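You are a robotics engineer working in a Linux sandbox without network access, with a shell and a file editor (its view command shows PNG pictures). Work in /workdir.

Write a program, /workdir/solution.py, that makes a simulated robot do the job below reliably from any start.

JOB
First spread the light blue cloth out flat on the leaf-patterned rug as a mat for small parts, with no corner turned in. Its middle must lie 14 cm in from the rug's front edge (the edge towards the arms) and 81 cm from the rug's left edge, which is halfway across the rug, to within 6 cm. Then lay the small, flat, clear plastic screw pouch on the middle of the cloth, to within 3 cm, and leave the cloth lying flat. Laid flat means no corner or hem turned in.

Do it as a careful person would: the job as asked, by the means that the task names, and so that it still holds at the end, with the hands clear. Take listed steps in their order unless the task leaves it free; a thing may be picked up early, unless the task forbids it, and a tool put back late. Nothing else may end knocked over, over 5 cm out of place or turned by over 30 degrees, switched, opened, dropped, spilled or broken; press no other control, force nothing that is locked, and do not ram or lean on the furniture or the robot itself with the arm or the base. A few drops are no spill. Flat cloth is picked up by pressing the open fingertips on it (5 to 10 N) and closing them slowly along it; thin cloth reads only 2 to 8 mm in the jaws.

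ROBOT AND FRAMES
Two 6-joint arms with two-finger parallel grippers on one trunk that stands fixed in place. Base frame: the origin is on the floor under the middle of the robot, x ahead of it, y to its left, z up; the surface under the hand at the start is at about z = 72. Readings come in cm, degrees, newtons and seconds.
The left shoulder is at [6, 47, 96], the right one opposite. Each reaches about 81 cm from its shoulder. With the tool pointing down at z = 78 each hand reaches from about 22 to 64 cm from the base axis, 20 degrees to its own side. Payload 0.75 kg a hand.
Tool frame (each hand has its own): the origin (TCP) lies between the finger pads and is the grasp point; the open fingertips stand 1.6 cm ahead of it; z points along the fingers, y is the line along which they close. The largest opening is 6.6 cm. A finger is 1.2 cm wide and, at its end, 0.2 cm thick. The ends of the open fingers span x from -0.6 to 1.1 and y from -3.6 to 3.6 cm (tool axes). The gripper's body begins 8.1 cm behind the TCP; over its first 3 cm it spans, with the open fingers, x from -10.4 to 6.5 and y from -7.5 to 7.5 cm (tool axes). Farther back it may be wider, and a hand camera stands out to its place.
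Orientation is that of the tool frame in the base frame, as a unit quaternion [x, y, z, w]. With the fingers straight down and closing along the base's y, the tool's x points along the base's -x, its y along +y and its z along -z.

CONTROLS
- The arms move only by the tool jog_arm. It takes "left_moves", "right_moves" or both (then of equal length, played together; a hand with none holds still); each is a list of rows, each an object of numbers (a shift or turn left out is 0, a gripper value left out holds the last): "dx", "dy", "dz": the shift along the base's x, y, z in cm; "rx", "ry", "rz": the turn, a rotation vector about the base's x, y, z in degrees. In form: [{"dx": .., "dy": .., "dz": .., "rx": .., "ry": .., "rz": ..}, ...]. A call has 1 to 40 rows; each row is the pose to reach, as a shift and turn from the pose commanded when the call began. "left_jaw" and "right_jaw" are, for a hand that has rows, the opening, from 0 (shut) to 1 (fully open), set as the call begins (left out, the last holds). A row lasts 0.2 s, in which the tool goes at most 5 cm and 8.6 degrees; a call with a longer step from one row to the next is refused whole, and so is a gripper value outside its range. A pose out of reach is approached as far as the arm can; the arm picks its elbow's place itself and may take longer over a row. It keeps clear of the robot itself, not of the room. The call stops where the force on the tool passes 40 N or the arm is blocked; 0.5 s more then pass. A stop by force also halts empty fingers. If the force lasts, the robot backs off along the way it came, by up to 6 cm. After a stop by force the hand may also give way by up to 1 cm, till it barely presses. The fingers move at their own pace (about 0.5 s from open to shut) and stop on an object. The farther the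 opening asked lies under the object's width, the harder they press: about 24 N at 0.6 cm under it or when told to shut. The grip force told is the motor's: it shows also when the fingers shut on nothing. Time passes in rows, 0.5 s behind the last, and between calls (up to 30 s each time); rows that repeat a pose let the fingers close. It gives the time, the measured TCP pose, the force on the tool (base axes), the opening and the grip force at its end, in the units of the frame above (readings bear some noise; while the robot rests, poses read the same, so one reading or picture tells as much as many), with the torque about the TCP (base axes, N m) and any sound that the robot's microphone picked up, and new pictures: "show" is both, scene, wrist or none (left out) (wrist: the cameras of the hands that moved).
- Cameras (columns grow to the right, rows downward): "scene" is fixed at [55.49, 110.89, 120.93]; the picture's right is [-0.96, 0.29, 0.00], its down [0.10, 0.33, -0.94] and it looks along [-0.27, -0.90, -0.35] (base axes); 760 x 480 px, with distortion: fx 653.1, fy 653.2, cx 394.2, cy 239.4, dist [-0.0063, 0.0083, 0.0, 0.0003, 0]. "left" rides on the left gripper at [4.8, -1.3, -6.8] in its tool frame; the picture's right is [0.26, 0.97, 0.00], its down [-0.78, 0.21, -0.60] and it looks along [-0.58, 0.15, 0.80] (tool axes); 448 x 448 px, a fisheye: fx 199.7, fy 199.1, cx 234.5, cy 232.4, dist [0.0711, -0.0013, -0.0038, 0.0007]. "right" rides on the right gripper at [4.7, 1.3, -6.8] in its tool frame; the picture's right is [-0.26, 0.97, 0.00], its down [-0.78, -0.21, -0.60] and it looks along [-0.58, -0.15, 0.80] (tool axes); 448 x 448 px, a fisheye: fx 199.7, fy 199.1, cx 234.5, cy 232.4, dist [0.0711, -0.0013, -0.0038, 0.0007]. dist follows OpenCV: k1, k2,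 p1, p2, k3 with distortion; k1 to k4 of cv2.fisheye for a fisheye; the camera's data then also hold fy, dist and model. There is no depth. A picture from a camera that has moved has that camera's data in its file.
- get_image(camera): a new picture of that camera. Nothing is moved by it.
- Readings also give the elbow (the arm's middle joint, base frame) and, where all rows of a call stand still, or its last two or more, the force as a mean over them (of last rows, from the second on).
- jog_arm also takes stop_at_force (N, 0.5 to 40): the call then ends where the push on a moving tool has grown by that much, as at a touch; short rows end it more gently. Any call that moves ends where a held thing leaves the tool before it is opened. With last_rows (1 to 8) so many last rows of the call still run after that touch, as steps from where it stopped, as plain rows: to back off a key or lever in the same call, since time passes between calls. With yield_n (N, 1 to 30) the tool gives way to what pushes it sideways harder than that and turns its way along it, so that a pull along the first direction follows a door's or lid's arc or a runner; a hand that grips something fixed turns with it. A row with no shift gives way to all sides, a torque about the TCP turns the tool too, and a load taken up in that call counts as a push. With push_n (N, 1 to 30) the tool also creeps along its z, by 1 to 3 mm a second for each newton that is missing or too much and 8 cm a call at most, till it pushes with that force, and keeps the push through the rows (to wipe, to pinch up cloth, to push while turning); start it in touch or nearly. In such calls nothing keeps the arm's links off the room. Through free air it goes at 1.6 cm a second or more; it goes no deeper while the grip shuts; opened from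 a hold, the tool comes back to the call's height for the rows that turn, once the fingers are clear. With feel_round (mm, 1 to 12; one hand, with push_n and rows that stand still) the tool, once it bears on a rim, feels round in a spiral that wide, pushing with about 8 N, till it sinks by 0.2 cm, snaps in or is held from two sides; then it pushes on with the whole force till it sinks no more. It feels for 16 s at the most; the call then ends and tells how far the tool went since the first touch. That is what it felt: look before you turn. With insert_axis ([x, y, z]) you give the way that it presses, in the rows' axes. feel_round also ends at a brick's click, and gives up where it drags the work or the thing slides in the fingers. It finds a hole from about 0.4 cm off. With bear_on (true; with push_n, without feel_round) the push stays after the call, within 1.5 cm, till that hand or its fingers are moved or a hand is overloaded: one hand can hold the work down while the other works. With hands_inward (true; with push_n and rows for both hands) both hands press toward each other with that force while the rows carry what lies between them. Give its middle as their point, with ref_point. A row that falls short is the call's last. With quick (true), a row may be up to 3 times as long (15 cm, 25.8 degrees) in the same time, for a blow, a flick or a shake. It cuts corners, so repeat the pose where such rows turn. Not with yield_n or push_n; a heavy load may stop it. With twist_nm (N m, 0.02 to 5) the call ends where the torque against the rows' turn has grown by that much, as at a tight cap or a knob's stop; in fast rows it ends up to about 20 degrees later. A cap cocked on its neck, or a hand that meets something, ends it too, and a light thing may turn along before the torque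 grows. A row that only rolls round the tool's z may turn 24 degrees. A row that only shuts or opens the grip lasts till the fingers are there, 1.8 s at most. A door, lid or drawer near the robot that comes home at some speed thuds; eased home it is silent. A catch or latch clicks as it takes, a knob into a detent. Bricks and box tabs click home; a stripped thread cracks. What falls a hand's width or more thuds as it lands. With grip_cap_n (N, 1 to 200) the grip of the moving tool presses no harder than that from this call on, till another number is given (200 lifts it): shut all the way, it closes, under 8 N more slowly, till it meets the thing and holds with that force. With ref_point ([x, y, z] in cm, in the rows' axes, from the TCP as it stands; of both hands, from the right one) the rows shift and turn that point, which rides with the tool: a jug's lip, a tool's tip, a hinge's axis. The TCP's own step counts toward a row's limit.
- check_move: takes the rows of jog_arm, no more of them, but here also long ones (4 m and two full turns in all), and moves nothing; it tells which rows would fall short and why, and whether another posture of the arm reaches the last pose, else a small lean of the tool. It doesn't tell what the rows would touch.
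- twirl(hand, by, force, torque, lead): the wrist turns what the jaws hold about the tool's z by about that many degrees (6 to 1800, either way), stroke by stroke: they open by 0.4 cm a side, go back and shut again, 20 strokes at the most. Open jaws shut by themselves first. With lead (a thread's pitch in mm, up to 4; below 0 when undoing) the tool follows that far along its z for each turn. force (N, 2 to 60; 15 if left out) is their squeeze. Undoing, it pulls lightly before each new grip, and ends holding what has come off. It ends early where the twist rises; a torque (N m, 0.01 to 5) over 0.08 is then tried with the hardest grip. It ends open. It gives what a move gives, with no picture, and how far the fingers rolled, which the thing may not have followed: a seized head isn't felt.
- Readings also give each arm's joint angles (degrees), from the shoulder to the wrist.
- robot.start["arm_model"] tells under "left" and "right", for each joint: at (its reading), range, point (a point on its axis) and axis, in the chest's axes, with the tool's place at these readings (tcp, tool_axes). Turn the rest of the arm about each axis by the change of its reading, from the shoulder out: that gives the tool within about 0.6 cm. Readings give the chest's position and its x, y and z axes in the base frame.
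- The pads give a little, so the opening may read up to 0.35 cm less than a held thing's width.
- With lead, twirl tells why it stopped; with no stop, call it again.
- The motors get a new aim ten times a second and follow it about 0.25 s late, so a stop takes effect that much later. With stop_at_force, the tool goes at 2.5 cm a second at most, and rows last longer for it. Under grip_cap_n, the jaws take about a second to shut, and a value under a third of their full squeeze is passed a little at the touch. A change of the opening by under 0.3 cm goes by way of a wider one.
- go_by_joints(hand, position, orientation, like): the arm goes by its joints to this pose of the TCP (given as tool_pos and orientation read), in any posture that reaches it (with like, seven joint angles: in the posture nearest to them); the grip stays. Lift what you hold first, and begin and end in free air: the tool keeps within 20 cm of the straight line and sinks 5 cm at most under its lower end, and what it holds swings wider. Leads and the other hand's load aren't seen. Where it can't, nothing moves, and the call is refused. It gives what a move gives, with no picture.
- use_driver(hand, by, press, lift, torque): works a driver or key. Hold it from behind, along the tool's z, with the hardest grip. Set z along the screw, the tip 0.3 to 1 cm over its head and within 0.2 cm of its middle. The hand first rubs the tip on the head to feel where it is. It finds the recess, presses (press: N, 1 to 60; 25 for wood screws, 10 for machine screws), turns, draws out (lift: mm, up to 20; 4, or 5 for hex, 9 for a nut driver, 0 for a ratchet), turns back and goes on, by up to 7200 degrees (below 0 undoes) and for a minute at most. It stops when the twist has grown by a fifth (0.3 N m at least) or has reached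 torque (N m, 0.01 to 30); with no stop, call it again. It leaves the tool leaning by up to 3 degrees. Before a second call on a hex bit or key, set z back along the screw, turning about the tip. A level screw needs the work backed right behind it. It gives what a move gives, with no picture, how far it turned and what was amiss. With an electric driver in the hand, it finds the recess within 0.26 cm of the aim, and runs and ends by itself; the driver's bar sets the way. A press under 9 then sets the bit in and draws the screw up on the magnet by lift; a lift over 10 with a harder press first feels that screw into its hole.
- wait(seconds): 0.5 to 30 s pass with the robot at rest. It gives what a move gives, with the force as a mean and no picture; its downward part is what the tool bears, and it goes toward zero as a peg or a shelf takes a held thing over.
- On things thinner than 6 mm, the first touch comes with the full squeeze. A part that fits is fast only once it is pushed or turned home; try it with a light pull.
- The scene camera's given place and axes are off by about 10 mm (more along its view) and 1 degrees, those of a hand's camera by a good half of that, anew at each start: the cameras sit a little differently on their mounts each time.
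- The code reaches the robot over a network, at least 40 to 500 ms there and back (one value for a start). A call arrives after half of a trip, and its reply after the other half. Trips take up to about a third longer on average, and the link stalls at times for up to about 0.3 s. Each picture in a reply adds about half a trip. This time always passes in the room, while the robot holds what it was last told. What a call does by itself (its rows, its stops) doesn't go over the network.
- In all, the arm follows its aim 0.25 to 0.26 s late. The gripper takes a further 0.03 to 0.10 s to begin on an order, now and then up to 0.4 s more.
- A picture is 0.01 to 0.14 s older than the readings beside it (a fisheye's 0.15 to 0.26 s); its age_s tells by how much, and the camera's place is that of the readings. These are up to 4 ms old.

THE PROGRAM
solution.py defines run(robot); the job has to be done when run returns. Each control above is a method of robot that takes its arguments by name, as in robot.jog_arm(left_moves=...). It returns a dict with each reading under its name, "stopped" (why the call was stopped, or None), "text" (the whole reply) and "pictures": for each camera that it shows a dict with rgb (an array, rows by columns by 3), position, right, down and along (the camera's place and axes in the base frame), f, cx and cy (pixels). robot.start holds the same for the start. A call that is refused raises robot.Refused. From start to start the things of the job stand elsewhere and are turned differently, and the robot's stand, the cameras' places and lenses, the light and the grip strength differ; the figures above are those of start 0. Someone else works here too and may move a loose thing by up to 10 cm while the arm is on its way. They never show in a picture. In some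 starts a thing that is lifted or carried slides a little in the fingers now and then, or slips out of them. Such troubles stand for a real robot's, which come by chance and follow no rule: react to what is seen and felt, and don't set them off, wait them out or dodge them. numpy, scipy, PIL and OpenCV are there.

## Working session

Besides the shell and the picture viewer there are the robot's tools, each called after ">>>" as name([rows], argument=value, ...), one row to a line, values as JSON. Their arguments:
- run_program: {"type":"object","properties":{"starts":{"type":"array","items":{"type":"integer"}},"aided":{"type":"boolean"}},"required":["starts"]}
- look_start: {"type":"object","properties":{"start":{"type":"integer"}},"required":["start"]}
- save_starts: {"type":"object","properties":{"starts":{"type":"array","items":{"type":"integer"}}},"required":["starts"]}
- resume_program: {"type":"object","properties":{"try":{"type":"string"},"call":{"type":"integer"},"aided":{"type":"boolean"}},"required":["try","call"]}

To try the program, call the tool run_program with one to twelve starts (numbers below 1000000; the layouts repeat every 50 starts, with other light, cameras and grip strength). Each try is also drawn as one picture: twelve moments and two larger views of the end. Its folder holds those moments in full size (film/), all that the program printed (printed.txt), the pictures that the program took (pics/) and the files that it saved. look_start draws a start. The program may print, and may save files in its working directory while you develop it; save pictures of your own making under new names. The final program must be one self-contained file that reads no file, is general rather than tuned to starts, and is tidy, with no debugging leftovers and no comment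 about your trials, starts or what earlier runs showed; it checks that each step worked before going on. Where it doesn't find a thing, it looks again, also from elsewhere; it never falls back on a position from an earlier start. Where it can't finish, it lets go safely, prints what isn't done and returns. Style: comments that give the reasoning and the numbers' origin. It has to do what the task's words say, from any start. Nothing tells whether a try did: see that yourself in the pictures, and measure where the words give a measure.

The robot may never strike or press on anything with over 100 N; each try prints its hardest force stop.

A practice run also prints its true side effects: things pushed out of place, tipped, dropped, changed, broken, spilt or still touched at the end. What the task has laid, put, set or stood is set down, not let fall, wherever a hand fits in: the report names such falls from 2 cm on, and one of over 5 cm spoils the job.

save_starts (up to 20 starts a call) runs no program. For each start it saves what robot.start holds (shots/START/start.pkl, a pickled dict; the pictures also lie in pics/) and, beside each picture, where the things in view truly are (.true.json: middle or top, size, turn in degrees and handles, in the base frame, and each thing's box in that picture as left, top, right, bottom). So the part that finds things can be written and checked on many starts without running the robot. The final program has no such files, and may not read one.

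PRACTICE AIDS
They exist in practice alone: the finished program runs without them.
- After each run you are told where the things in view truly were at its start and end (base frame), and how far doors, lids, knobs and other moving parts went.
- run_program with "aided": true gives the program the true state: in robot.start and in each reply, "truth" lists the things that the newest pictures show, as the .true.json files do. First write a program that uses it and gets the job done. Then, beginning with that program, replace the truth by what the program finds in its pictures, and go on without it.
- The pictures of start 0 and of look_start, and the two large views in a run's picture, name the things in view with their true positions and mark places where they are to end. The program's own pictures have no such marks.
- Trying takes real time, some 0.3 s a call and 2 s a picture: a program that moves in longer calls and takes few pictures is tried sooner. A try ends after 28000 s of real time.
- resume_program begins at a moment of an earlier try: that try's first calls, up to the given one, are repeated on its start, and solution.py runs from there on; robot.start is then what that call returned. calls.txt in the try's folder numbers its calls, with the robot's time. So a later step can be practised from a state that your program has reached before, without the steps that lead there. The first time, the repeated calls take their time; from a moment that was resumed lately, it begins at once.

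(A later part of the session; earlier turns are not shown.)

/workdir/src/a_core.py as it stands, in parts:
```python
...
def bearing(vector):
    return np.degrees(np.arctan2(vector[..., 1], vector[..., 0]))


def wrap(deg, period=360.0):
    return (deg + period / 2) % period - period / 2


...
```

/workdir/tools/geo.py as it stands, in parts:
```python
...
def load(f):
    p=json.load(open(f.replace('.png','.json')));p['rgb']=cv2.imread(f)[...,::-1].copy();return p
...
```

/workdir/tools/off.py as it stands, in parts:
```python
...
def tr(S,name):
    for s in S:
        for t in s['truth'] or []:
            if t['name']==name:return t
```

```bash
cd /workdir && cat src/d_cloth.py exp/dbg.py tools/off.py tools/t25.py tools/sum.py
```

```text
# ---------------------------------------------------------------- seeing the cloth

CLOTH_SIDE, CLOTH_THICKNESS = 14.7, 0.2      # as measured in pictures and by touch
CLOTH_BLUE = 0.17        # its blueness is 0.3 or more; the bench's under 0.1, the rug's under 0


def blueness(colours):
    return (colours[..., 2] - colours[..., 0]) / (colours[..., 2] + colours[..., 0] + 10)


class Cloth:
    """The cloth's outline on the table, with its corners in counterclockwise order."""

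    def __init__(self, outline, whole):
        self.outline, self.whole = outline.astype(np.float32), whole
        moments = cv2.moments(self.outline)
        self.area = moments['m00']
        self.middle = np.array([moments['m10'], moments['m01']]) / self.area
        box = cv2.boxPoints(cv2.minAreaRect(self.outline))
        box = box[np.argsort([bearing(corner - self.middle) for corner in box])]
        self.corners = np.array([outline[np.argmax(outline @ (corner - box.mean(0)))] for corner in box])
        # A ripple or a flap shortens a side; a turned-in corner also leaves its rectangle's corner bare.
        self.shortfall = CLOTH_SIDE - np.linalg.norm(np.roll(self.corners, -1, 0) - self.corners, axis=1).min()
        self.bare = np.array([-self.inside(corner) for corner in box])

    def inside(self, xy):
        """How far this place lies inside the outline; below 0 outside it."""
        return cv2.pointPolygonTest(self.outline, tuple(map(float, xy)), True)

    def still_there(self, view, xy, z):
        """Whether, round xy, this view shows blue where the outline says; a 2 cm shift spoils that."""
        sheet = Sheet(xy - 7, xy + 7, z, 0.2)
        colours, seen = view.sample(sheet.points)
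        expected = cv2.fillPoly(np.zeros(seen.shape, np.uint8), [sheet.pixel(self.outline).round().astype(np.int32)], 1)
        agree = (blueness(colours) > CLOTH_BLUE) == (expected > 0)
        note('agree', agree[seen].mean())
        return agree[seen].sum() > 0.8 * seen.sum()


def find_cloth(view, z, near=None):
    """The light blue patch of a cloth's size in this view, taken to lie at height z; else None."""
    middle, span = (view.place[:2], 45) if near is None else (near, 24)
    sheet = Sheet(middle - span, middle + span, z, 0.1)
    colours, seen = view.sample(sheet.points)
    blue = blueness(cv2.GaussianBlur(colours, (0, 0), 1.5))
    mask = cv2.morphologyEx(((blue > CLOTH_BLUE) & seen).astype(np.uint8), cv2.MORPH_OPEN, np.ones((3, 3)))
    count, parts, stats, _ = cv2.connectedComponentsWithStats(mask)
    # Blur widens that patch on a dark ground and narrows it on a light one: the true hem is where
    # the excess of blue has come half of its way.
    excess, rim = cv2.GaussianBlur(colours[..., 2] - colours[..., 0], (0, 0), 1), np.ones((7, 7))
    past_half = 2 * excess > cv2.dilate(excess, rim, iterations=2) + cv2.erode(excess, rim, iterations=2)
    best, best_score = None, 0
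    for part in range(1, count):
        area = stats[part, cv2.CC_STAT_AREA] * sheet.cell ** 2
        if not 40 < area < 400:
            continue
        patch = (parts == part).astype(np.uint8)
        sharp = (cv2.erode(patch, rim) | cv2.dilate(patch, rim) & past_half).astype(np.uint8)
        outline = max(cv2.findContours(sharp, cv2.RETR_EXTERNAL, cv2.CHAIN_APPROX_NONE)[0], key=len)
        cloth = Cloth(sheet.place(outline[:, 0]), bool(seen[cv2.dilate(patch, np.ones((5, 5))) > 0].all()))
        # Other blue things on the bench are a deeper blue, or broken up by labels and prints.
        plain = area > 0.8 * cloth.area and np.median(blue[patch > 0]) < 0.55
        score = area * np.median(colours[patch > 0, 1])
        if plain and score > best_score:
            best, best_score = cloth, score
    return best

# ---- development only
import pickle, traceback
LOG = open('log.txt', 'w', buffering=1); SHOTS = []
np.set_printoptions(suppress=True, precision=2, linewidth=200, legacy='1.25')
def note(*a): print(*a, file=LOG)
def dump(): pickle.dump(SHOTS, open('shots.pkl', 'wb'))
_look, _play = Arm.look, Arm.play
TRUTH = {}
def look(self):
    r = self.robot.get_image(camera=self.side); p = r['pictures'][self.side]
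    SHOTS.append(dict(picture=p, joints=self.joints(), opening=self.opening(), errors=self.model.errors.copy(), calibrated=self.calibrated, truth=r.get('truth'), side=self.side))
    out = f'    shot {len(SHOTS) - 1}'
    for t in r.get('truth') or []:
        TRUTH[t['name']] = t
        if t['name'] == 'microfibre cloth':
            c = np.array(t['corners']); out += f" TRUE cloth {t['centre']} top {t['top_z']} sides {np.linalg.norm(c - np.roll(c, 1, 0), axis=1).round(1)} z {c[:, 2]}"
        if t['name'] == 'screw bag': out += f" TRUE bag {t['centre']} yaw {t['yaw']} tilt {t['tilt']}"
    note(out)
    return View(p, self.joints(), self.opening(), self)
def play(self, poses, **o):
    t = {k: round(float(v), 1) for k, v in o.items()}; r = _play(self, poses, **o); p, a = self.tips(); rp, ra = self.read_pose()
    note(f"    t={self.reply['time']:.0f} n={len(poses)} tips={p} low={self.lowest():.2f} lean={np.degrees(np.arccos(-a[2,2])):.0f} roll={np.degrees(np.arcsin(a[2,1])):.1f} yaw={bearing(a[:2,1])-90:.0f} lag={rp-self.aim[0]} F={np.array(self.reading('ft_force'))} w={self.opening()} {t or ''} {r or ''}")
    extra = [l for l in self.reply['text'].split('\n') if not l.startswith(('left_', 'right_', 'time', 'chest', 'right joints', 'left joints', 'stop', 'pictures'))]
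    if extra: note('    TEXT', extra)
    return r
Arm.look, Arm.play = look, play
def variant(robot, table):
    for st, v in table.items():
        d = pickle.load(open(f'/workdir/shots/{st}/start.pkl', 'rb'))
        if d['right_tool_pos'] == list(robot.start['right_tool_pos']): note('VARIANT', v); globals().update(v); return v
_run = run
VARIANTS = {}
def run(robot):
    pickle.dump(robot.start, open('start.pkl', 'wb'))
    variant(robot, VARIANTS)
    try: _run(robot)
    except Exception:
        note(traceback.format_exc()); print('CRASH', traceback.format_exc()[-300:])
    finally:
        dump()
        if QUIET and JOBS:
            a = JOBS[0].arm; a.go(np.r_[JOBS[0].shoulder + [30, 0], 88], attitude()); a.go(np.r_[JOBS[0].shoulder + [24, 0], 78], attitude(0, -25))
_lg = Job.let_go
def let_go(self, opening): _lg(self, opening); self.arm.look()
Job.let_go = let_go
QUIET = True; JOBS = []; _init = Job.__init__
def init(self, robot): _init(self, robot); JOBS.append(self)
Job.__init__ = init
import sys,pickle,json,glob,time;sys.path.insert(0,'tools')
from mont import mont
for f in sorted(glob.glob('src/*.py')): exec(open(f).read())
np.set_printoptions(suppress=True,precision=2,linewidth=180)
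class FR: pass
def loadrun(d,cal=False):
    st=int(d.rstrip('/').split('start')[1].split('_')[0]);r=FR()
    import os
    r.start=pickle.load(open(f'{d}/start.pkl' if os.path.exists(f'{d}/start.pkl') else f'shots/{st}/start.pkl','rb'));A=Arm(r,'right')
    S=pickle.load(open(d+'/shots.pkl','rb'))
    if cal: A.model.errors=S[-1]['errors'];A.calibrated=True
    return A,[View(s['picture'],s['joints'],s['opening'],A) for s in S],S
def show(v,sh,label=None):
    c,ok=v.sample(sh.points);c=255*(c/255)**0.7;c[~ok]*=0.4;im=np.ascontiguousarray(c.astype('u1')[::-1,::-1,::-1])
    if label is not None: cv2.putText(im,str(label),(3,14),0,0.5,(0,255,255),1)
    return im
def px(sh,xy):
    p=sh.pixel(xy);return (int(round(sh.points.shape[1]-1-p[0])),int(round(sh.points.shape[0]-1-p[1])))
def tr(S,name):
    for s in S:
        for t in s['truth'] or []:
            if t['name']==name:return t
exec(open('tools/off.py').read())
import re
ims=[]
for d in sys.argv[1:]:
    A,V,S=loadrun(d,True); L=open(d+'/log.txt').read().split('\n'); ids=[]
    for i,l in enumerate(L):
        m=re.match(r'\s+shot (\d+)',l)
        if m: last=int(m.group(1))
        if l.startswith('SEEN'): ids.append(last)
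    for k in ids[1:]:
        t=[t for t in S[k]['truth'] if t['name']=='microfibre cloth'][0]; c=np.array(t['corners'])
        C=find_cloth(V[k],72.6); box=cv2.boxPoints(cv2.minAreaRect(C.outline))
        gaps=[-cv2.pointPolygonTest(C.outline,tuple(map(float,b)),True) for b in box]
        hull=cv2.convexHull(C.outline); dent=max(cv2.pointPolygonTest(hull,tuple(map(float,p)),True) for p in C.outline)
        print(d[5:],k,'true',np.linalg.norm(c-np.roll(c,-1,0),axis=1).round(1),t['top_z'],'seen',C.sides.round(1),round(C.area),'gaps',np.round(gaps,1),'dent %.1f'%dent,np.round(cv2.minAreaRect(C.outline)[1],1))
        ims.append(show(V[k],Sheet(C.middle-11,C.middle+11,72.6,0.1),f'{d[5:]}:{k}')[:220,:220])
while len(ims)%7: ims.append(ims[0]*0)
cv2.imwrite('view/p.png',np.vstack([np.hstack(ims[i:i+7]) for i in range(0,len(ims),7)]))
import re,sys,glob,numpy as np
for d in sorted(sum([glob.glob(f'runs/{a}*') for a in sys.argv[1:]],[])):
    L=open(d+'/log.txt').read().split('\n'); C=[];B=[];ev=[];T=0;FM=0
    for l in L:
        m=re.search(r'TRUE cloth \[(.*?)\] top (\S+) sides \[(.*?)\]',l)
        if m: C.append((np.array(m.group(1).split(','),float),float(m.group(2)),np.array(m.group(3).split(),float)))
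        m=re.search(r'TRUE bag \[(.*?)\]',l)
        if m: B.append(np.array(m.group(1).split(','),float))
        m=re.match(r'\s+t=(\d+)',l)
        if m: T=int(m.group(1))
        if l.startswith('pull True'): ev.append('D')
        if l.startswith('pull False'): ev.append('S')
        if l.startswith('pat'): ev.append('p' if 'None' not in l else 'p!')
        if l.startswith('lost'): ev.append('LOST')
        if l.startswith('pouch'): ev.append('o')
        if l.startswith('close None'): ev.append('x')
        if l.startswith('SEEN'): ev.append('('+l.split(']')[1].split()[1]+')')
        if 'grip_cap_n' in l: ev.append('G'+re.search(r' w=(\S+)',l).group(1))
        if 'stopped in' in l: ev.append('STOP')
        m=re.search(r'F=\[(.*?)\]',l)
        if m: FM=max(FM,np.linalg.norm(np.array(m.group(1).split(),float)))
        if 'TEXT' in l: ev.append('TEXT')
        if 'Traceback' in l: ev.append('CRASH')
    cal=[l for l in L if l.startswith('cal')]; cal=' '.join(cal[0].split()[1:3])+' %.2f'%float(cal[0].split()[3]) if cal else ''
    pr=open(d+'/printed.txt').read().strip().split('\n')[0][:110]; pr='Done' if pr.startswith('Done') else pr
    if C:
        goal=C[0][0][:2]+[26.5,-12.1]; c=C[-1]
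        print(d[5:],f't{T} F{FM:.0f} cal {cal} | cloth {np.round(c[0][:2]-goal,1)} top {c[1]} min {c[2].min()} | bag {np.linalg.norm(B[-1][:2]-c[0][:2]):.1f} z{B[-1][2]} |',' '.join(ev),'|',pr)
    else: print(d[5:],f't{T} cal {cal} |',' '.join(ev),'|',pr)
```

```bash
cd /workdir && python3 tools/sum.py 016 017; ls runs | tail -20; for s in 1 10 9; do echo == $s; grep -E "^pull|SEEN|TRUE cloth|^holds|corner shift|lost" runs/017_start$s/log.txt | cut -c1-220 | head -40; done
```

```text
016_start1 t198 F38 cal 2 24 0.12 | cloth [-2.6  0.9] top 72.9 min 14.6 | bag 0.4 z72.8 | (0.3) D (0.1) p (0.1) o G4.76 STOP o (0.1) o | Done
016_start12 t213 F24 cal 2 18 0.12 | cloth [-1.7 -0.3] top 72.9 min 14.5 | bag 0.1 z72.8 | (0.4) D (0.2) p (0.2) o o G4.77 o (0.4) o | Done
016_start13 t220 F29 cal 2 24 0.13 | cloth [-2.7 -0.9] top 72.9 min 14.5 | bag 0.3 z72.8 | (0.3) D (0.3) p (0.3) o G4.73 o (0.2) o | Done
016_start4 t186 F36 cal 2 23 0.12 | cloth [-1.5  0.1] top 72.9 min 14.6 | bag 0.4 z72.8 | (0.4) D (0.2) p (0.2) o G4.72 o (0.2) o | Done
016_start6 t173 F26 cal 2 22 0.12 | cloth [-1.4 -0.8] top 73.6 min 14.2 | bag 0.5 z72.8 | (0.5) D (0.1) p! (0.1) o G4.71 o (0.2) o | Done
016_start7 t174 F24 cal 2 27 0.13 | cloth [-1.1 -0.2] top 73.0 min 14.5 | bag 0.4 z72.8 | (0.5) D (0.3) p! (0.3) o G4.74 o (0.4) o | Done
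017_start0 t185 F27 cal 2 22 0.12 | cloth [-1.1 -0.2] top 72.9 min 14.6 | bag 0.7 z72.8 | (0.5) D (0.2) p (0.2) o G4.73 o (0.2) o | Done
017_start1 t369 F32 cal 2 25 0.14 | cloth [-7.1 -3.1] top 73.4 min 12.4 | bag 38.7 z72.2 | (0.2) D (3.7) p (3.7) S (2.3) S (2.3) S (2.4) D LOST (2.9) D (2.6) p (2.0) S | Not done: the cloth is not spread in its place and the pouch not laid on it (the cloth was not found).
017_start10 t234 F22 cal 2 19 0.15 | cloth [-0.9 -0.1] top 73.5 min 14.3 | bag 0.4 z72.8 | (0.4) D (3.8) p (3.8) S (0.8) S (0.5) o G4.74 o (0.5) o | solution.py:1198: RuntimeWarning: invalid value encountered in arccos
017_start14 t211 F24 cal 2 24 0.12 | cloth [-1.8 -0.8] top 73.0 min 14.4 | bag 0.2 z72.8 | (0.5) D (0.3) p (0.2) o G4.76 o (0.2) o | Done
017_start15 t210 F24 cal 2 22 0.11 | cloth [-2.1  0.6] top 72.9 min 14.6 | bag 0.3 z72.8 | (0.2) D (0.2) p (0.2) o G4.75 o (0.3) o | Done
017_start16 t191 F24 cal 2 15 0.12 | cloth [-1.7  0.1] top 73.4 min 14.2 | bag 0.7 z72.8 | (0.5) D (0.3) p (0.2) o o G4.75 o (0.6) o | Done
017_start21 t193 F27 cal 2 23 0.14 | cloth [-1.4 -1.2] top 73.0 min 14.5 | bag 0.5 z72.8 | (0.5) D (0.4) p (0.2) o G4.73 o (0.4) o | Done
017_start32 t198 F26 cal 2 18 0.13 | cloth [-2.4  0.6] top 72.8 min 14.5 | bag 0.4 z72.8 | (0.4) D (0.6) p (0.2) o G4.74 o (0.3) o | Done
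017_start8 t222 F27 cal 2 13 0.14 | cloth [-1.9  0.7] top 72.9 min 14.6 | bag 0.5 z72.8 | (0.5) D (0.1) p (0.2) o G4.76 STOP o G4.76 o (0.2) o | Done
017_start9 t125 F22 cal 2 21 0.11 | cloth [-2.5  0.5] top 73.0 min 14.4 | bag 27.6 z72.2 | (0.4) D | Not done: the cloth is not spread in its place and the pouch not laid on it (the cloth was not found).
013_start39
014_start23
014_start30
015_start12
016_start1
016_start12
016_start13
016_start4
016_start6
016_start7
017_start0
017_start1
017_start10
017_start14
017_start15
017_start16
017_start21
017_start32
017_start8
017_start9
== 1
    shot 0 TRUE cloth [42.2, -18.2, 72.1] top 72.2 sides [14.6 14.7 14.7 14.7] z [72.1 72.1 72.1 72.2] TRUE bag [29.5, -55.0, 72.2] yaw 67.0 tilt 0
    shot 1 TRUE cloth [42.2, -18.2, 72.1] top 72.2 sides [14.6 14.7 14.7 14.7] z [72.1 72.1 72.1 72.2] TRUE bag [29.5, -55.0, 72.2] yaw 67.0 tilt 0
    shot 2 TRUE cloth [42.2, -18.2, 72.1] top 72.2 sides [14.6 14.7 14.7 14.7] z [72.1 72.1 72.1 72.2] TRUE bag [29.5, -55.0, 72.2] yaw 67.0 tilt 0
    shot 3 TRUE cloth [42.2, -18.2, 72.1] top 72.2 sides [14.6 14.7 14.7 14.7] z [72.1 72.1 72.1 72.2] TRUE bag [29.5, -55.0, 72.2] yaw 67.0 tilt 0
    shot 4 TRUE cloth [42.2, -18.2, 72.1] top 72.2 sides [14.6 14.7 14.7 14.7] z [72.1 72.1 72.1 72.2] TRUE bag [29.5, -55.0, 72.2] yaw 67.0 tilt 0
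    shot 5 TRUE cloth [42.2, -18.2, 72.1] top 72.2 sides [14.6 14.7 14.7 14.7] z [72.1 72.1 72.1 72.2] TRUE bag [29.5, -55.0, 72.2] yaw 67.0 tilt 0
    shot 6 TRUE cloth [42.2, -18.2, 72.1] top 72.2 sides [14.6 14.7 14.7 14.7] z [72.1 72.1 72.1 72.2] TRUE bag [29.5, -55.0, 72.2] yaw 67.0 tilt 0
    shot 7 TRUE cloth [42.2, -18.2, 72.1] top 72.2 sides [14.6 14.7 14.7 14.7] z [72.1 72.1 72.1 72.2] TRUE bag [29.5, -55.0, 72.2] yaw 67.0 tilt 0
    shot 8 TRUE cloth [42.2, -18.2, 72.1] top 72.2 sides [14.6 14.7 14.7 14.7] z [72.1 72.1 72.1 72.2] TRUE bag [29.5, -55.0, 72.2] yaw 67.0 tilt 0
    shot 9 TRUE cloth [42.2, -18.2, 72.1] top 72.2 sides [14.6 14.7 14.7 14.7] z [72.1 72.1 72.1 72.2] TRUE bag [29.5, -55.0, 72.2] yaw 67.0 tilt 0
SEEN [ 42.75 -19.78] 223 0.2 [0.76 0.78 1.1  0.22]
pull True [ 50.11 -26.84] 3.0 30 [ 72.17 -35.7 ] [-43.8  -35.96] [-33.8  -25.96] 38.0
    shot 10 TRUE cloth [42.2, -18.2, 72.1] top 72.2 sides [14.6 14.7 14.7 14.7] z [72.1 72.1 72.1 72.2] TRUE bag [29.5, -55.0, 72.2] yaw 67.0 tilt 0
corner shift [0.17 0.06]
    shot 11 TRUE cloth [42.3, -18.2, 72.1] top 72.2 sides [14.6 14.8 14.6 14.8] z [72.1 72.1 72.1 72.2] TRUE bag [29.5, -55.0, 72.2] yaw 67.0 tilt 0
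    shot 12 TRUE cloth [46.5, -20.5, 72.9] top 76.1 sides [13.7 13.3 14.8 14.7] z [76.1 72.1 72.1 72.2] TRUE bag [29.5, -55.0, 72.2] yaw 67.0 tilt 0
holds [0.33 0.36 0.23 0.34 0.31 0.33]
    shot 13 TRUE cloth [52.5, -21.4, 73.6] top 77.4 sides [13.4 13.6 12.7 14.7] z [77.3 72.9 72.1 72.2] TRUE bag [29.5, -55.0, 72.2] yaw 67.0 tilt 0
holds [0.31 0.32 0.33 0.32 0.32 0.34]
    shot 14 TRUE cloth [58.4, -24.3, 73.6] top 77.4 sides [13.6 14.  10.9 14.7] z [77.1 72.8 72.1 72.5] TRUE bag [29.5, -55.0, 72.2] yaw 67.0 tilt 0
holds [ 0.3   0.31 -0.11  0.27  0.28 -0.05]
    shot 15 TRUE cloth [64.8, -29.0, 72.7] top 73.7 sides [13.3 14.  10.9 14.8] z [72.6 73.1 72.5 72.6] TRUE bag [29.5, -55.0, 72.2] yaw 67.0 tilt 0
holds [0.26 0.33 0.36 0.33 0.32 0.33]
    shot 16 TRUE cloth [65.5, -28.9, 72.6] top 73.6 sides [13.4 13.8 10.8 14.8] z [72.7 73.  72.5 72.6] TRUE bag [29.5, -55.0, 72.2] yaw 67.0 tilt 0
    shot 17 TRUE cloth [65.6, -28.9, 72.6] top 73.7 sides [13.6 14.2 10.9 14.8] z [73.2 73.  72.5 72.6] TRUE bag [29.5, -55.0, 72.2] yaw 67.0 tilt 0
SEEN [ 65.25 -31.41] 187 3.7 [0.84 0.5  2.73 0.29]
    shot 18 TRUE cloth [66.2, -29.1, 72.6] top 73.7 sides [13.7 14.5 10.8 14.7] z [73.3 72.9 72.5 72.6] TRUE bag [29.5, -55.0, 72.2] yaw 67.0 tilt 0
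SEEN [ 65.87 -31.64] 188 3.7 [0.95 0.19 2.93 0.28]
pull False [ 61.61 -39.82] 0.1 9 [ 58.56 -45.67] [-117.53 -117.53] [8.37 8.37] 9.5
    shot 19 TRUE cloth [62.9, -35.4, 72.6] top 73.4 sides [13.6 14.4 12.6 14.7] z [73.3 72.5 72.3 72.6] TRUE bag [29.5, -55.0, 72.2] yaw 67.0 tilt 0
SEEN [ 62.46 -37.87] 200 2.3 [0.94 0.3  1.41 0.44]
pull False [ 58.59 -46.64] 0.1 9 [ 55.92 -52.68] [-113.8 -113.8] [1.95 1.95] 0.0
    shot 20 TRUE cloth [60.2, -42.5, 72.5] top 73.4 sides [13.6 14.4 12.7 14.7] z [73.3 72.5 72.1 72.6] TRUE bag [29.5, -55.0, 72.2] yaw 67.0 tilt 0
SEEN [ 59.49 -44.87] 196 2.3 [0.68 0.28 1.48 0.31]
pull False [ 55.93 -53.78] 0.1 9 [ 53.48 -59.91] [-111.77 -111.77] [-5.98 -5.98] 0.0
    shot 21 TRUE cloth [57.6, -49.4, 72.5] top 73.4 sides [13.6 14.4 12.7 14.8] z [73.3 72.5 72.1 72.1] TRUE bag [29.5, -55.0, 72.2] yaw 67.0 tilt 0
SEEN [ 56.69 -51.66] 193 2.4 [0.98 0.32 1.25 0.29]
pull True [ 58.96 -42.68] 0.4 25 [ 70.96 -25.5 ] [75.8  55.22] [65.8  45.22] 38.0
    shot 22 TRUE cloth [57.6, -49.4, 72.5] top 73.4 sides [13.6 14.4 12.7 14.8] z [73.3 72.5 72.1 72.1] TRUE bag [29.5, -55.0, 72.2] yaw 67.0 tilt 0
corner shift [-0.09  0.57]
== 10
    shot 0 TRUE cloth [37.2, -18.2, 72.1] top 72.2 sides [14.6 14.7 14.7 14.7] z [72.1 72.1 72.1 72.2] TRUE bag [33.6, -57.0, 72.2] yaw -33.0 tilt 0
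    shot 1 TRUE cloth [37.2, -18.2, 72.1] top 72.2 sides [14.6 14.7 14.7 14.7] z [72.1 72.1 72.1 72.2] TRUE bag [33.6, -57.0, 72.2] yaw -33.0 tilt 0
    shot 2 TRUE cloth [37.2, -18.2, 72.1] top 72.2 sides [14.6 14.7 14.7 14.7] z [72.1 72.1 72.1 72.2] TRUE bag [33.6, -57.0, 72.2] yaw -33.0 tilt 0
    shot 3 TRUE cloth [37.2, -18.2, 72.1] top 72.2 sides [14.6 14.7 14.7 14.7] z [72.1 72.1 72.1 72.2] TRUE bag [33.6, -57.0, 72.2] yaw -33.0 tilt 0
    shot 4 TRUE cloth [37.2, -18.2, 72.1] top 72.2 sides [14.6 14.7 14.7 14.7] z [72.1 72.1 72.1 72.2] TRUE bag [33.6, -57.0, 72.2] yaw -33.0 tilt 0
    shot 5 TRUE cloth [37.2, -18.2, 72.1] top 72.2 sides [14.6 14.7 14.7 14.7] z [72.1 72.1 72.1 72.2] TRUE bag [33.6, -57.0, 72.2] yaw -33.0 tilt 0
    shot 6 TRUE cloth [37.2, -18.2, 72.1] top 72.2 sides [14.6 14.7 14.7 14.7] z [72.1 72.1 72.1 72.2] TRUE bag [33.6, -57.0, 72.2] yaw -33.0 tilt 0
    shot 7 TRUE cloth [37.2, -18.2, 72.1] top 72.2 sides [14.6 14.7 14.7 14.7] z [72.1 72.1 72.1 72.2] TRUE bag [33.6, -57.0, 72.2] yaw -33.0 tilt 0
    shot 8 TRUE cloth [37.2, -18.2, 72.1] top 72.2 sides [14.6 14.7 14.7 14.7] z [72.1 72.1 72.1 72.2] TRUE bag [33.6, -57.0, 72.2] yaw -33.0 tilt 0
    shot 9 TRUE cloth [37.2, -18.2, 72.1] top 72.2 sides [14.6 14.7 14.7 14.7] z [72.1 72.1 72.1 72.2] TRUE bag [33.6, -57.0, 72.2] yaw -33.0 tilt 0
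SEEN [ 36.78 -17.81] 219 0.4 [0.71 0.87 0.99 0.28]
pull True [ 44.43 -24.36] 2.6 32 [ 67.04 -34.88] [-40.61 -38.65] [-30.61 -28.65] 38.0
    shot 10 TRUE cloth [37.2, -18.2, 72.1] top 72.2 sides [14.6 14.7 14.7 14.7] z [72.1 72.1 72.1 72.2] TRUE bag [33.6, -57.0, 72.2] yaw -33.0 tilt 0
corner shift [-0.02 -0.04]
    shot 11 TRUE cloth [37.3, -18.2, 72.1] top 72.2 sides [14.6 14.8 14.7 14.8] z [72.1 72.1 72.1 72.2] TRUE bag [33.6, -57.0, 72.2] yaw -33.0 tilt 0
    shot 12 TRUE cloth [41.6, -20.4, 72.9] top 76.2 sides [13.4 13.7 14.7 14.7] z [76.2 72.1 72.1 72.2] TRUE bag [33.6, -57.0, 72.2] yaw -33.0 tilt 0
holds [0.3  0.33 0.3  0.31 0.31 0.34]
    shot 13 TRUE cloth [47.6, -21.0, 73.6] top 77.4 sides [13.1 14.  12.2 14.7] z [77.2 73.8 72.1 72.2] TRUE bag [33.6, -57.0, 72.2] yaw -33.0 tilt 0
holds [0.31 0.32 0.32 0.32 0.3  0.31]
    shot 14 TRUE cloth [53.1, -24.5, 73.5] top 77.3 sides [13.4 14.4 10.9 14.7] z [77.3 73.  72.1 72.5] TRUE bag [33.6, -57.0, 72.2] yaw -33.0 tilt 0
holds [0.31 0.32 0.3  0.3  0.29 0.31]
    shot 15 TRUE cloth [57.8, -28.4, 73.0] top 75.2 sides [13.8 14.4 10.6 14.8] z [75.  72.9 72.5 72.6] TRUE bag [33.6, -57.0, 72.2] yaw -33.0 tilt 0
holds [0.31 0.3  0.33 0.31 0.32 0.29]
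    shot 16 TRUE cloth [60.5, -31.0, 72.7] top 73.7 sides [14.  14.3 10.8 14.8] z [73.1 73.1 72.5 72.6] TRUE bag [33.6, -57.0, 72.2] yaw -33.0 tilt 0
holds [0.29 0.31 0.34 0.28 0.29 0.32]
    shot 17 TRUE cloth [60.8, -31.1, 72.6] top 73.7 sides [14.2 14.2 10.7 14.8] z [73.2 73.1 72.5 72.6] TRUE bag [33.6, -57.0, 72.2] yaw -33.0 tilt 0
    shot 18 TRUE cloth [60.9, -31.1, 72.6] top 73.7 sides [14.5 14.4 10.9 14.8] z [72.6 72.9 72.5 72.6] TRUE bag [33.6, -57.0, 72.2] yaw -33.0 tilt 0
SEEN [ 60.26 -30.67] 195 3.8 [0.77 0.67 3.56 0.26]
    shot 19 TRUE cloth [61.5, -31.3, 72.6] top 73.7 sides [14.6 14.7 10.8 14.7] z [72.5 72.9 72.5 72.6] TRUE bag [33.6, -57.0, 72.2] yaw -33.0 tilt 0
SEEN [ 60.84 -30.95] 195 3.8 [0.92 0.54 3.59 0.28]
pull False [ 55.69 -38.75] 0.1 9 [ 52.06 -44.26] [-123.43 -123.43] [10.52 10.52] 0.0
    shot 20 TRUE cloth [57.6, -37.2, 72.6] top 73.6 sides [14.6 14.5 14.  14.7] z [72.5 72.5 72.3 72.6] TRUE bag [33.6, -57.0, 72.2] yaw -33.0 tilt 0
SEEN [ 57.25 -36.67] 217 0.8 [0.87 0.73 1.13 0.36]
pull False [ 62.18 -28.18] 0.2 10 [ 66.47 -22.36] [59.81 55.47] [17.65 17.65] 35.03125
    shot 21 TRUE cloth [62.4, -30.0, 72.5] top 73.4 sides [14.6 14.3 14.8 14.7] z [72.6 72.5 72.5 72.6] TRUE bag [33.6, -57.0, 72.2] yaw -33.0 tilt 0
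    shot 22 TRUE cloth [62.4, -30.0, 72.5] top 73.4 sides [14.6 14.3 14.8 14.7] z [72.6 72.5 72.5 72.6] TRUE bag [33.6, -57.0, 72.2] yaw -33.0 tilt 0
SEEN [ 62.17 -29.38] 222 0.5 [0.84 0.78 0.96 0.26]
    shot 23 TRUE cloth [62.4, -30.0, 72.5] top 73.4 sides [14.6 14.3 14.8 14.7] z [72.6 72.5 72.5 72.6] TRUE bag [33.6, -57.0, 72.2] yaw -33.0 tilt 0
    shot 24 TRUE cloth [62.4, -30.0, 72.5] top 73.4 sides [14.6 14.3 14.8 14.7] z [72.6 72.5 72.5 72.6] TRUE bag [33.6, -57.0, 72.2] yaw -33.0 tilt 0
    shot 25 TRUE cloth [62.4, -30.0, 72.5] top 73.4 sides [14.6 14.3 14.8 14.7] z [72.6 72.5 72.5 72.6] TRUE bag [33.6, -57.0, 72.2] yaw -33.0 tilt 0
== 9
    shot 0 TRUE cloth [37.2, -28.2, 72.1] top 72.2 sides [14.6 14.7 14.7 14.7] z [72.1 72.1 72.1 72.2] TRUE bag [42.6, -60.2, 72.2] yaw 97.0 tilt 0
    shot 1 TRUE cloth [37.2, -28.2, 72.1] top 72.2 sides [14.6 14.7 14.7 14.7] z [72.1 72.1 72.1 72.2] TRUE bag [42.6, -60.2, 72.2] yaw 97.0 tilt 0
    shot 2 TRUE cloth [37.2, -28.2, 72.1] top 72.2 sides [14.6 14.7 14.7 14.7] z [72.1 72.1 72.1 72.2] TRUE bag [42.6, -60.2, 72.2] yaw 97.0 tilt 0
    shot 3 TRUE cloth [37.2, -28.2, 72.1] top 72.2 sides [14.6 14.7 14.7 14.7] z [72.1 72.1 72.1 72.2] TRUE bag [42.6, -60.2, 72.2] yaw 97.0 tilt 0
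    shot 4 TRUE cloth [37.2, -28.2, 72.1] top 72.2 sides [14.6 14.7 14.7 14.7] z [72.1 72.1 72.1 72.2] TRUE bag [42.6, -60.2, 72.2] yaw 97.0 tilt 0
    shot 5 TRUE cloth [37.2, -28.2, 72.1] top 72.2 sides [14.6 14.7 14.7 14.7] z [72.1 72.1 72.1 72.2] TRUE bag [42.6, -60.2, 72.2] yaw 97.0 tilt 0
    shot 6 TRUE cloth [37.2, -28.2, 72.1] top 72.2 sides [14.6 14.7 14.7 14.7] z [72.1 72.1 72.1 72.2] TRUE bag [42.6, -60.2, 72.2] yaw 97.0 tilt 0
    shot 7 TRUE cloth [37.2, -28.2, 72.1] top 72.2 sides [14.6 14.7 14.7 14.7] z [72.1 72.1 72.1 72.2] TRUE bag [42.6, -60.2, 72.2] yaw 97.0 tilt 0
    shot 8 TRUE cloth [37.2, -28.2, 72.1] top 72.2 sides [14.6 14.7 14.7 14.7] z [72.1 72.1 72.1 72.2] TRUE bag [42.6, -60.2, 72.2] yaw 97.0 tilt 0
    shot 9 TRUE cloth [37.2, -28.2, 72.1] top 72.2 sides [14.6 14.7 14.7 14.7] z [72.1 72.1 72.1 72.2] TRUE bag [42.6, -60.2, 72.2] yaw 97.0 tilt 0
SEEN [ 37.01 -28.43] 220 0.4 [0.74 0.84 1.   0.21]
pull True [ 44.49 -35.2 ] 2.2 31 [ 67.56 -44.07] [-42.13 -34.79] [-32.13 -24.79] 33.25
    shot 10 TRUE cloth [37.2, -28.2, 72.1] top 72.2 sides [14.6 14.7 14.7 14.7] z [72.1 72.1 72.1 72.2] TRUE bag [42.6, -60.2, 72.2] yaw 97.0 tilt 0
corner shift [0.12 0.11]
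    shot 11 TRUE cloth [37.5, -28.1, 72.1] top 72.2 sides [14.6 14.7 14.6 14.8] z [72.2 72.1 72.1 72.2] TRUE bag [42.6, -60.2, 72.2] yaw 97.0 tilt 0
    shot 12 TRUE cloth [41.7, -30.3, 73.2] top 76.8 sides [13.6 13.  14.7 14.7] z [76.8 72.1 72.1 72.2] TRUE bag [42.6, -60.2, 72.2] yaw 97.0 tilt 0
holds [0.33 0.35 0.32 0.34 0.35 0.36]
    shot 13 TRUE cloth [47.8, -31.4, 73.5] top 77.4 sides [13.3 13.2 14.7 14.7] z [77.4 72.5 72.1 72.2] TRUE bag [42.6, -60.2, 72.2] yaw 97.0 tilt 0
holds [0.33 0.36 0.33 0.35 0.34 0.37]
    shot 14 TRUE cloth [53.3, -34.5, 73.6] top 77.3 sides [13.4 13.2 14.6 14.7] z [77.3 72.5 72.1 72.6] TRUE bag [42.6, -60.2, 72.2] yaw 97.0 tilt 0
holds [0.31 0.33 0.33 0.34 0.35 0.36]
    shot 15 TRUE cloth [60.9, -39.7, 72.6] top 73.7 sides [13.9 14.1 14.7 14.8] z [73.4 72.5 72.5 72.6] TRUE bag [42.6, -60.2, 72.2] yaw 97.0 tilt 0
holds [0.32 0.39 0.4  0.32 0.37 0.37]
    shot 16 TRUE cloth [61.2, -39.8, 72.5] top 73.4 sides [14.  14.1 14.7 14.8] z [73.2 72.5 72.5 72.6] TRUE bag [42.6, -60.2, 72.2] yaw 97.0 tilt 0
    shot 17 TRUE cloth [61.2, -39.8, 72.5] top 73.0 sides [14.4 14.5 14.7 14.8] z [73.  72.5 72.5 72.6] TRUE bag [42.6, -60.2, 72.2] yaw 97.0 tilt 0
    shot 18 TRUE cloth [61.2, -39.8, 72.5] top 73.0 sides [14.4 14.5 14.7 14.8] z [73.  72.5 72.5 72.6] TRUE bag [42.6, -60.2, 72.2] yaw 97.0 tilt 0
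    shot 19 TRUE cloth [61.2, -39.8, 72.5] top 73.0 sides [14.4 14.5 14.7 14.8] z [73.  72.5 72.5 72.6] TRUE bag [42.6, -60.2, 72.2] yaw 97.0 tilt 0
    shot 20 TRUE cloth [61.2, -39.8, 72.5] top 73.0 sides [14.4 14.5 14.7 14.8] z [73.  72.5 72.5 72.6] TRUE bag [42.6, -60.2, 72.2] yaw 97.0 tilt 0
    shot 21 TRUE cloth [61.2, -39.8, 72.5] top 73.0 sides [14.4 14.5 14.7 14.8] z [73.  72.5 72.5 72.6] TRUE bag [42.6, -60.2, 72.2] yaw 97.0 tilt 0
    shot 22 TRUE cloth [61.2, -39.8, 72.5] top 73.0 sides [14.4 14.5 14.7 14.8] z [73.  72.5 72.5 72.6] TRUE bag [42.6, -60.2, 72.2] yaw 97.0 tilt 0
    shot 23 TRUE cloth [61.2, -39.8, 72.5] top 73.0 sides [14.4 14.5 14.7 14.8] z [73.  72.5 72.5 72.6] TRUE bag [42.6, -60.2, 72.2] yaw 97.0 tilt 0
```

```bash
cd /workdir && cat src/b_calib.py src/c_rug.py src/e_pouch.py tools/mont.py exp/res.py
```

```text
# ---------------------------------------------------------------- calibration

def pattern_marks(view, sheet):
    """Marks of the rug's pattern in a view: places on the sheet, descriptors and rays."""
    colours, seen = view.sample(sheet.points)
    # Brightness relative to the surroundings does not change with the arm's shadow.
    level = np.log(colours[..., :2].mean(-1) + 8)
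    weight = seen.astype(np.float32)
    around = cv2.GaussianBlur(level * weight, (0, 0), 12) / (cv2.GaussianBlur(weight, (0, 0), 12) + 1e-6)
    grey = np.clip(128 + 200 * (level - around) * weight, 0, 255).astype(np.uint8)
    # At a flat angle of sight the pattern is smeared and upright things pass for pattern.
    steep = np.linalg.norm(sheet.points[..., :2] - view.place[:2], axis=-1) < 3 * (view.place[2] - sheet.z)
    sift = cv2.SIFT_create(nfeatures=900, contrastThreshold=0.02)
    keys = sift.detect(grey, cv2.erode((seen & steep).astype(np.uint8), np.ones((11, 11))))
    keys = [cv2.KeyPoint(*pt, size, 0, 0, octave) for pt, size, octave in {(k.pt, k.size, k.octave) for k in keys}]
    if len(keys) < 10:
        return None
    keys, descriptors = sift.compute(grey, keys)
    places = sheet.place([k.pt for k in keys])
    return places, descriptors, view.rays(view.project(np.c_[places, np.full(len(places), sheet.z)]))


def pattern_pairs(views, sheet, reach):
    """(view, view, rays, rays) of marks seen twice, at most reach cm apart by the present model."""
    marks, pairs = [pattern_marks(view, sheet) for view in views], []
    for i, one in enumerate(marks):
        for j, other in enumerate(marks[:i]):
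            if one is None or other is None:
                continue
            matches = cv2.BFMatcher(crossCheck=True).match(one[1], other[1])
            a, b = np.array([(m.queryIdx, m.trainIdx) for m in matches]).T
            near = np.linalg.norm(one[0][a] - other[0][b], axis=1) < reach
            a, b = a[near], b[near]
            if len(a) < 10:
                continue
            warp, agree = cv2.estimateAffine2D(one[0][a].astype(np.float32), other[0][b].astype(np.float32),
                                               ransacReprojThreshold=0.3)
            if warp is not None and agree.sum() >= 10:
                keep = np.flatnonzero(agree)
                keep = keep[::1 + len(keep) // 40]
                pairs.append((i, j, one[2][a[keep]], other[2][b[keep]]))
    return pairs


def tip_corner(view, sign):
    """In the tool's frame: the corner of a fingertip that stands out farthest in the picture."""
    return TIP_MIDDLE + [TIP_HALF_WIDTH, sign * (view.opening / 2 + 0.1), 0]


def find_tip(view, sign):
    """Pixel of that corner, where the black finger stands against something lighter; else None."""
    corner = tip_corner(view, sign)
    guess, body, across = view.tool_pixels([corner, corner + [-0.5, sign * 0.5, -2.5], corner + [1, 0, 0]])
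    outward = (across - guess) / np.linalg.norm(across - guess) + (guess - body) / np.linalg.norm(guess - body)
    half, zoom = 30, 4           # 30 px are three times the mount's stated error
    patch = cv2.getRectSubPix(view.rgb.max(-1), (2 * half, 2 * half), tuple(map(float, guess)))
    patch = cv2.resize(cv2.GaussianBlur(patch.astype(np.float32), (0, 0), 0.7), None, fx=zoom, fy=zoom)
    dark, light = np.percentile(patch, [4, 50])
    if light < 1.7 * dark + 10:
        return None
    _, parts, stats, _ = cv2.connectedComponentsWithStats((patch < dark + 0.45 * (light - dark)).astype(np.uint8))
    rows, columns = np.nonzero(parts == 1 + np.argmax(stats[1:, cv2.CC_STAT_AREA]))
    offsets = (np.c_[columns, rows] + 0.5) / zoom - half
    best = offsets[np.argmax(offsets @ outward)]
    return guess + best if np.abs(best).max() < half - 3 else None


def fit_errors(model, views, pairs, tips):
    """Fit the arm's errors so that all views agree on the rug's plane and on the fingertips.

    Returns the median disagreement in pixels.
    """
    def misses(errors):
        poses, out = [view.pose(errors) for view in views], []
        for i, j, *both in pairs:
            spots, blur = [], 0
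            for (place, axes), rays in zip((poses[i], poses[j]), both):
                rays = rays @ axes.T
                fall = np.maximum(-rays[:, 2], 0.1)
                length = (place[2] - RUG_Z) / fall
                spots.append(place[:2] + rays[:, :2] * length[:, None])
                blur = blur + length / np.sqrt(fall) / views[i].focal[0]
            out.append(((spots[0] - spots[1]) / blur[:, None]).ravel())
        # A fingertip counts for many marks, as nothing else ties the camera to the fingers as well.
        out += [4 * (view.tool_pixels(tip_corner(view, sign), errors) - pixel) for view, sign, pixel in tips]
        return np.concatenate(out)

    def cost(errors):
        miss = misses(errors)
        # The root of a soft absolute value, so that false matches pull little.
        return np.r_[miss / (1 + miss * miss / 4) ** 0.25, 3 * errors / model.SPREAD]

    model.errors = least_squares(cost, model.errors, x_scale=model.SPREAD, max_nfev=25).x
    for view in views:
        view.update()
    return float(np.median(np.abs(misses(model.errors))))


# ---------------------------------------------------------------- the rug

class Edge:
    """The rug's front edge: a point on it, and the ways along it to the left and into the rug."""

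    def __init__(self, points):
        slope, offset = np.polyfit(points[:, 1], points[:, 0], 1)
        self.origin = np.array([offset, 0.0])
        self.left = np.array([slope, 1.0]) / math.hypot(slope, 1)
        self.inward = np.array([self.left[1], -self.left[0]])

    def place(self, along, inward):
        return self.origin + np.multiply.outer(along, self.left) + np.multiply.outer(inward, self.inward)

    def along(self, xy):
        return (np.asarray(xy)[..., :2] - self.origin) @ self.left

    def depth(self, xy):
        return (np.asarray(xy)[..., :2] - self.origin) @ self.inward

    def height(self, xy):
        return RUG_Z if self.depth(xy) > 0 else BENCH_Z


def find_edge(views):
    """The longest straight line where the white bench gives way to the dark rug; None if none."""
    points = []
    for view in views:
        sheet = Sheet((20, view.place[1] - 40), (85, view.place[1] + 40), RUG_Z, 0.2)
        colours, seen = view.sample(sheet.points)
        # In blue the cloth is about as bright as the bench, and the rug darkest.
        level = np.log(cv2.blur(colours[..., 2], (5, 1)) + 8)
        seen = cv2.erode(seen.astype(np.uint8), np.ones((11, 5))) > 0
        step = (level[:-4] - level[4:]) * seen[2:-2]
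        for column in range(0, step.shape[1], 5):
            row = np.argmax(step[:, column])
            if step[row, column] > 0.6:      # a shadow's edge is far softer than that over 0.8 cm
                points.append(sheet.points[row + 2, column, :2])
    if len(points) < 20:
        return None
    points, best, random = np.array(points), None, np.random.default_rng(0)
    for _ in range(300):
        two = points[random.choice(len(points), 2, replace=False)]
        run = np.abs(two[0] - two[1])
        if run[1] > max(8, 2 * run[0]):
            near = np.abs(Edge(two).depth(points)) < 0.6
            if best is None or near.sum() > best.sum():
                best = near
    return Edge(points[best]) if best is not None and best.sum() >= 20 else None


def find_rug_end(view, edge, sign):
    """How far along the front edge its dark hem ends, to the left (1) or right (-1); else None."""
    along = edge.along(view.place) + sign * np.arange(10, 90, 0.2)
    inward = np.arange(-3.0, 1.6, 0.15)
    xy = edge.place(*np.meshgrid(along, inward, indexing='ij'))
    colours, seen = view.sample(np.dstack([xy, np.full(xy.shape[:2], RUG_Z)]))
    blue, seen = colours[..., 2], seen.all(1)
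    hem = blue[:, inward > -1].min(1) < 0.65 * (blue[:, inward < -1.2].max(1) + 1)
    for k in range(25, len(along) - 8):
        # Five cm of hem, then a stretch of bare bench, all in plain sight.
        if seen[k - 25:k + 8].all() and hem[k - 25:k].all() and not hem[k:k + 8].any():
            return float(along[k])
    return None


# ---------------------------------------------------------------- seeing the pouch

POUCH_LENGTH, POUCH_WIDTH, POUCH_THICKNESS = 5.6, 4.8, 0.5     # as measured in pictures
POUCH_RADIUS = math.hypot(POUCH_LENGTH, POUCH_WIDTH) / 2


class Pouch:
    """A rectangle round a patch of film: its middle, its two sides, the bearing of the longer."""

    def __init__(self, outline):
        outline = outline.astype(np.float32)
        box = cv2.boxPoints(cv2.minAreaRect(outline))
        short, long = sorted((box[1] - box[0], box[2] - box[1]), key=np.linalg.norm)
        self.middle, self.yaw = box.mean(0).astype(float), wrap(bearing(long), 180)
        self.length, self.width = np.linalg.norm(long), np.linalg.norm(short)
        fill = cv2.contourArea(outline) / max(self.length * self.width, 1e-6)
        self.misfit = (abs(self.length - POUCH_LENGTH) + abs(self.width - POUCH_WIDTH)
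                       + 10 * max(0.85 - fill, 0))


def bench_white(views, edge):
    """The bench's colour before the rug in this light, as the logarithms of red, green and blue."""
    levels = []
    for view in views:
        xy = edge.place(*np.meshgrid(edge.along(view.place) + np.arange(-20, 20, 0.3), np.arange(-12, -2, 0.3)))
        colours, seen = view.sample(np.dstack([xy, np.full(xy.shape[:2], BENCH_Z)]))
        levels.append(np.log(colours[seen & (colours.max(-1) < 245) & (blueness(colours) < 0.1)] + 4))
    levels = np.concatenate(levels)
    return np.median(levels[:, 0]) + np.median(levels - levels[:, :1], axis=0)


def find_pouch(view, middle, span, z, white, misfit=1.5):
    """The patch of film within span cm of middle that has the pouch's shape to misfit cm; else None."""
    sheet = Sheet(middle - span, middle + span, z + POUCH_THICKNESS / 2, 0.1)
    colours, seen = view.sample(sheet.points)
    colours = cv2.GaussianBlur(colours, (0, 0), 1.5)
    red, green, blue = np.moveaxis(np.log(colours + 4) - white, -1, 0)
    # On any ground the film is a cool grey: against red, its green is at least 7 % and its blue
    # 8 to 26 % above the bench's, which no shadow changes. The rug is darker and has less blue
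    # than the bench; the cloth has 80 % more. The limits lie halfway between.
    film = (green - red > 0.033) & (blue - red > 0.04) & (blue - red < 0.5) & (green > -1.1)
    mask = (film & seen & (colours.max(-1) < 245)).astype(np.uint8)
    # The opening takes off the thin seam of that colour which blur puts round the cloth.
    mask = cv2.morphologyEx(mask, cv2.MORPH_OPEN, cv2.getStructuringElement(cv2.MORPH_ELLIPSE, (9, 9)))
    found = [Pouch(sheet.place(outline[:, 0])) for outline in
             cv2.findContours(mask, cv2.RETR_EXTERNAL, cv2.CHAIN_APPROX_NONE)[0] if len(outline) > 100]
    return min((pouch for pouch in found if pouch.misfit < misfit), key=lambda pouch: pouch.misfit, default=None)
import sys,cv2,numpy as np
def mont(ims,cols,out,scale=1.0):
    ims=[cv2.resize(i,None,fx=scale,fy=scale,interpolation=cv2.INTER_AREA) for i in ims]
    h=max(i.shape[0] for i in ims);w=max(i.shape[1] for i in ims)
    rows=(len(ims)+cols-1)//cols
    M=np.zeros((rows*h,cols*w,3),np.uint8)
    for k,i in enumerate(ims):
        M[k//cols*h:k//cols*h+i.shape[0],k%cols*w:k%cols*w+i.shape[1]]=i
    cv2.imwrite(out,M)
if __name__=='__main__':
    out,cols,scale=sys.argv[1],int(sys.argv[2]),float(sys.argv[3])
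    ims=[]
    for f in sys.argv[4:]:
        i=cv2.imread(f); cv2.putText(i,'/'.join(f.split('/')[-3:]).replace('pics/','').replace('.png',''),(5,20),0,0.6,(0,255,255),2); ims.append(i)
    mont(ims,cols,out,scale)
def restore(robot, d, goal):
    first = pickle.load(open(f'/workdir/runs/{d}/start.pkl', 'rb')); S = pickle.load(open(f'/workdir/runs/{d}/shots.pkl', 'rb'))
    robot.start = first; job = Job(robot); a = job.arm
    a.model.errors = S[-1]['errors']; a.calibrated = True
    job.edge = find_edge([View(s['picture'], s['joints'], s['opening'], a) for s in S[:9]]); job.goal = np.array(goal)
    a.reply = robot.wait(seconds=0.5); a.regain_aim()
    return job
def corners(job):
    t = TRUTH['microfibre cloth']; c = np.array(t['corners'])
    return ' '.join(f'({job.edge.depth(k[:2]):.1f},{k[1]:.1f},{k[2]-72:.1f})' for k in c) + f" top {t['top_z']-72:.1f} sides {np.linalg.norm(c - np.roll(c, 1, 0), axis=1).round(1)}"
def peel(job, towards, moves):
    """moves: (outward, left, height) from the pinch"""
    a = job.arm; cloth = job.see_cloth(job.goal); note('C before', corners(job))
    corner = cloth.corners[np.argmax(cloth.corners @ heading(towards))]; b = bearing(corner - cloth.middle); p = corner - INSET * heading(b)
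    drag = Drag(corner, np.array([p, p]), np.array([b, b]), 0); yaw = job.hand_yaws(drag)[0]; lean = job.lean_for(p + moves[-1][0] * heading(b), yaw) 
    lean = MOST_LEAN if lean is None else lean
    axes = attitude(yaw, lean); note('C pinch', job.pinch(drag, axes), yaw, lean, a.opening()); a.rise(0.8)
    for o, l, h in moves:
        a.go(np.r_[p + o * heading(b) + l * heading(b + 90), 72.9 + h], axes, step=0.8); a.look(); note('C', (o, l, h), corners(job))
    a.press(RELEASE_PRESS, 72.6)
    for part in (0.4, 0.7, 1): a.set_jaw(part * RELEASE_GAP)
    job.back_off(); job.see_cloth(job.goal); note('C end', corners(job))
```

```bash
cd /workdir && cat > tools/t30.py <<'EOF'
exec(open('tools/off.py').read())
import re
for d in sorted(sum([glob.glob(f'runs/{a}*') for a in sys.argv[1:]],[])):
    S=pickle.load(open(d+'/shots.pkl','rb')); L=open(d+'/log.txt').read().split('\n')
    c0=np.array(tr(S,'microfibre cloth')['centre']); ex=c0[0]+12.4
    pl=[l for l in L if l.startswith('pull True')][0]; print(d, pl[10:])
    i0=L.index(pl); ids=[int(re.match(r'\s+shot (\d+)',l).group(1)) for l in L[i0:] if re.match(r'\s+shot (\d+)',l)][2:5]
    for k in ids:
        t=[t for t in S[k]['truth'] if t['name']=='microfibre cloth'][0]; c=np.array(t['corners']); r=c-[ex,c0[1],72]
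        print('   ',k,' '.join('(%.1f %.1f %.1f)'%tuple(p) for p in r), 'slant %.0f'%(90-abs(wrap(bearing(c[1]-c[0]),180))), 'diag %.0f'%bearing(c[0]-c[2]), np.linalg.norm(c-np.roll(c,1,0),axis=1).round(1))
EOF
python3 tools/t30.py 017 016 013
```

```text
Traceback (most recent call last):
  File "/workdir/tools/t30.py", line 6, in <module>
    pl=[l for l in L if l.startswith('pull True')][0]; print(d, pl[10:])
       ~~~~~~~~~~~~~~~~~~~~~~~~~~~~~~~~~~~~~~~~~~~^^^
IndexError: list index out of range
```

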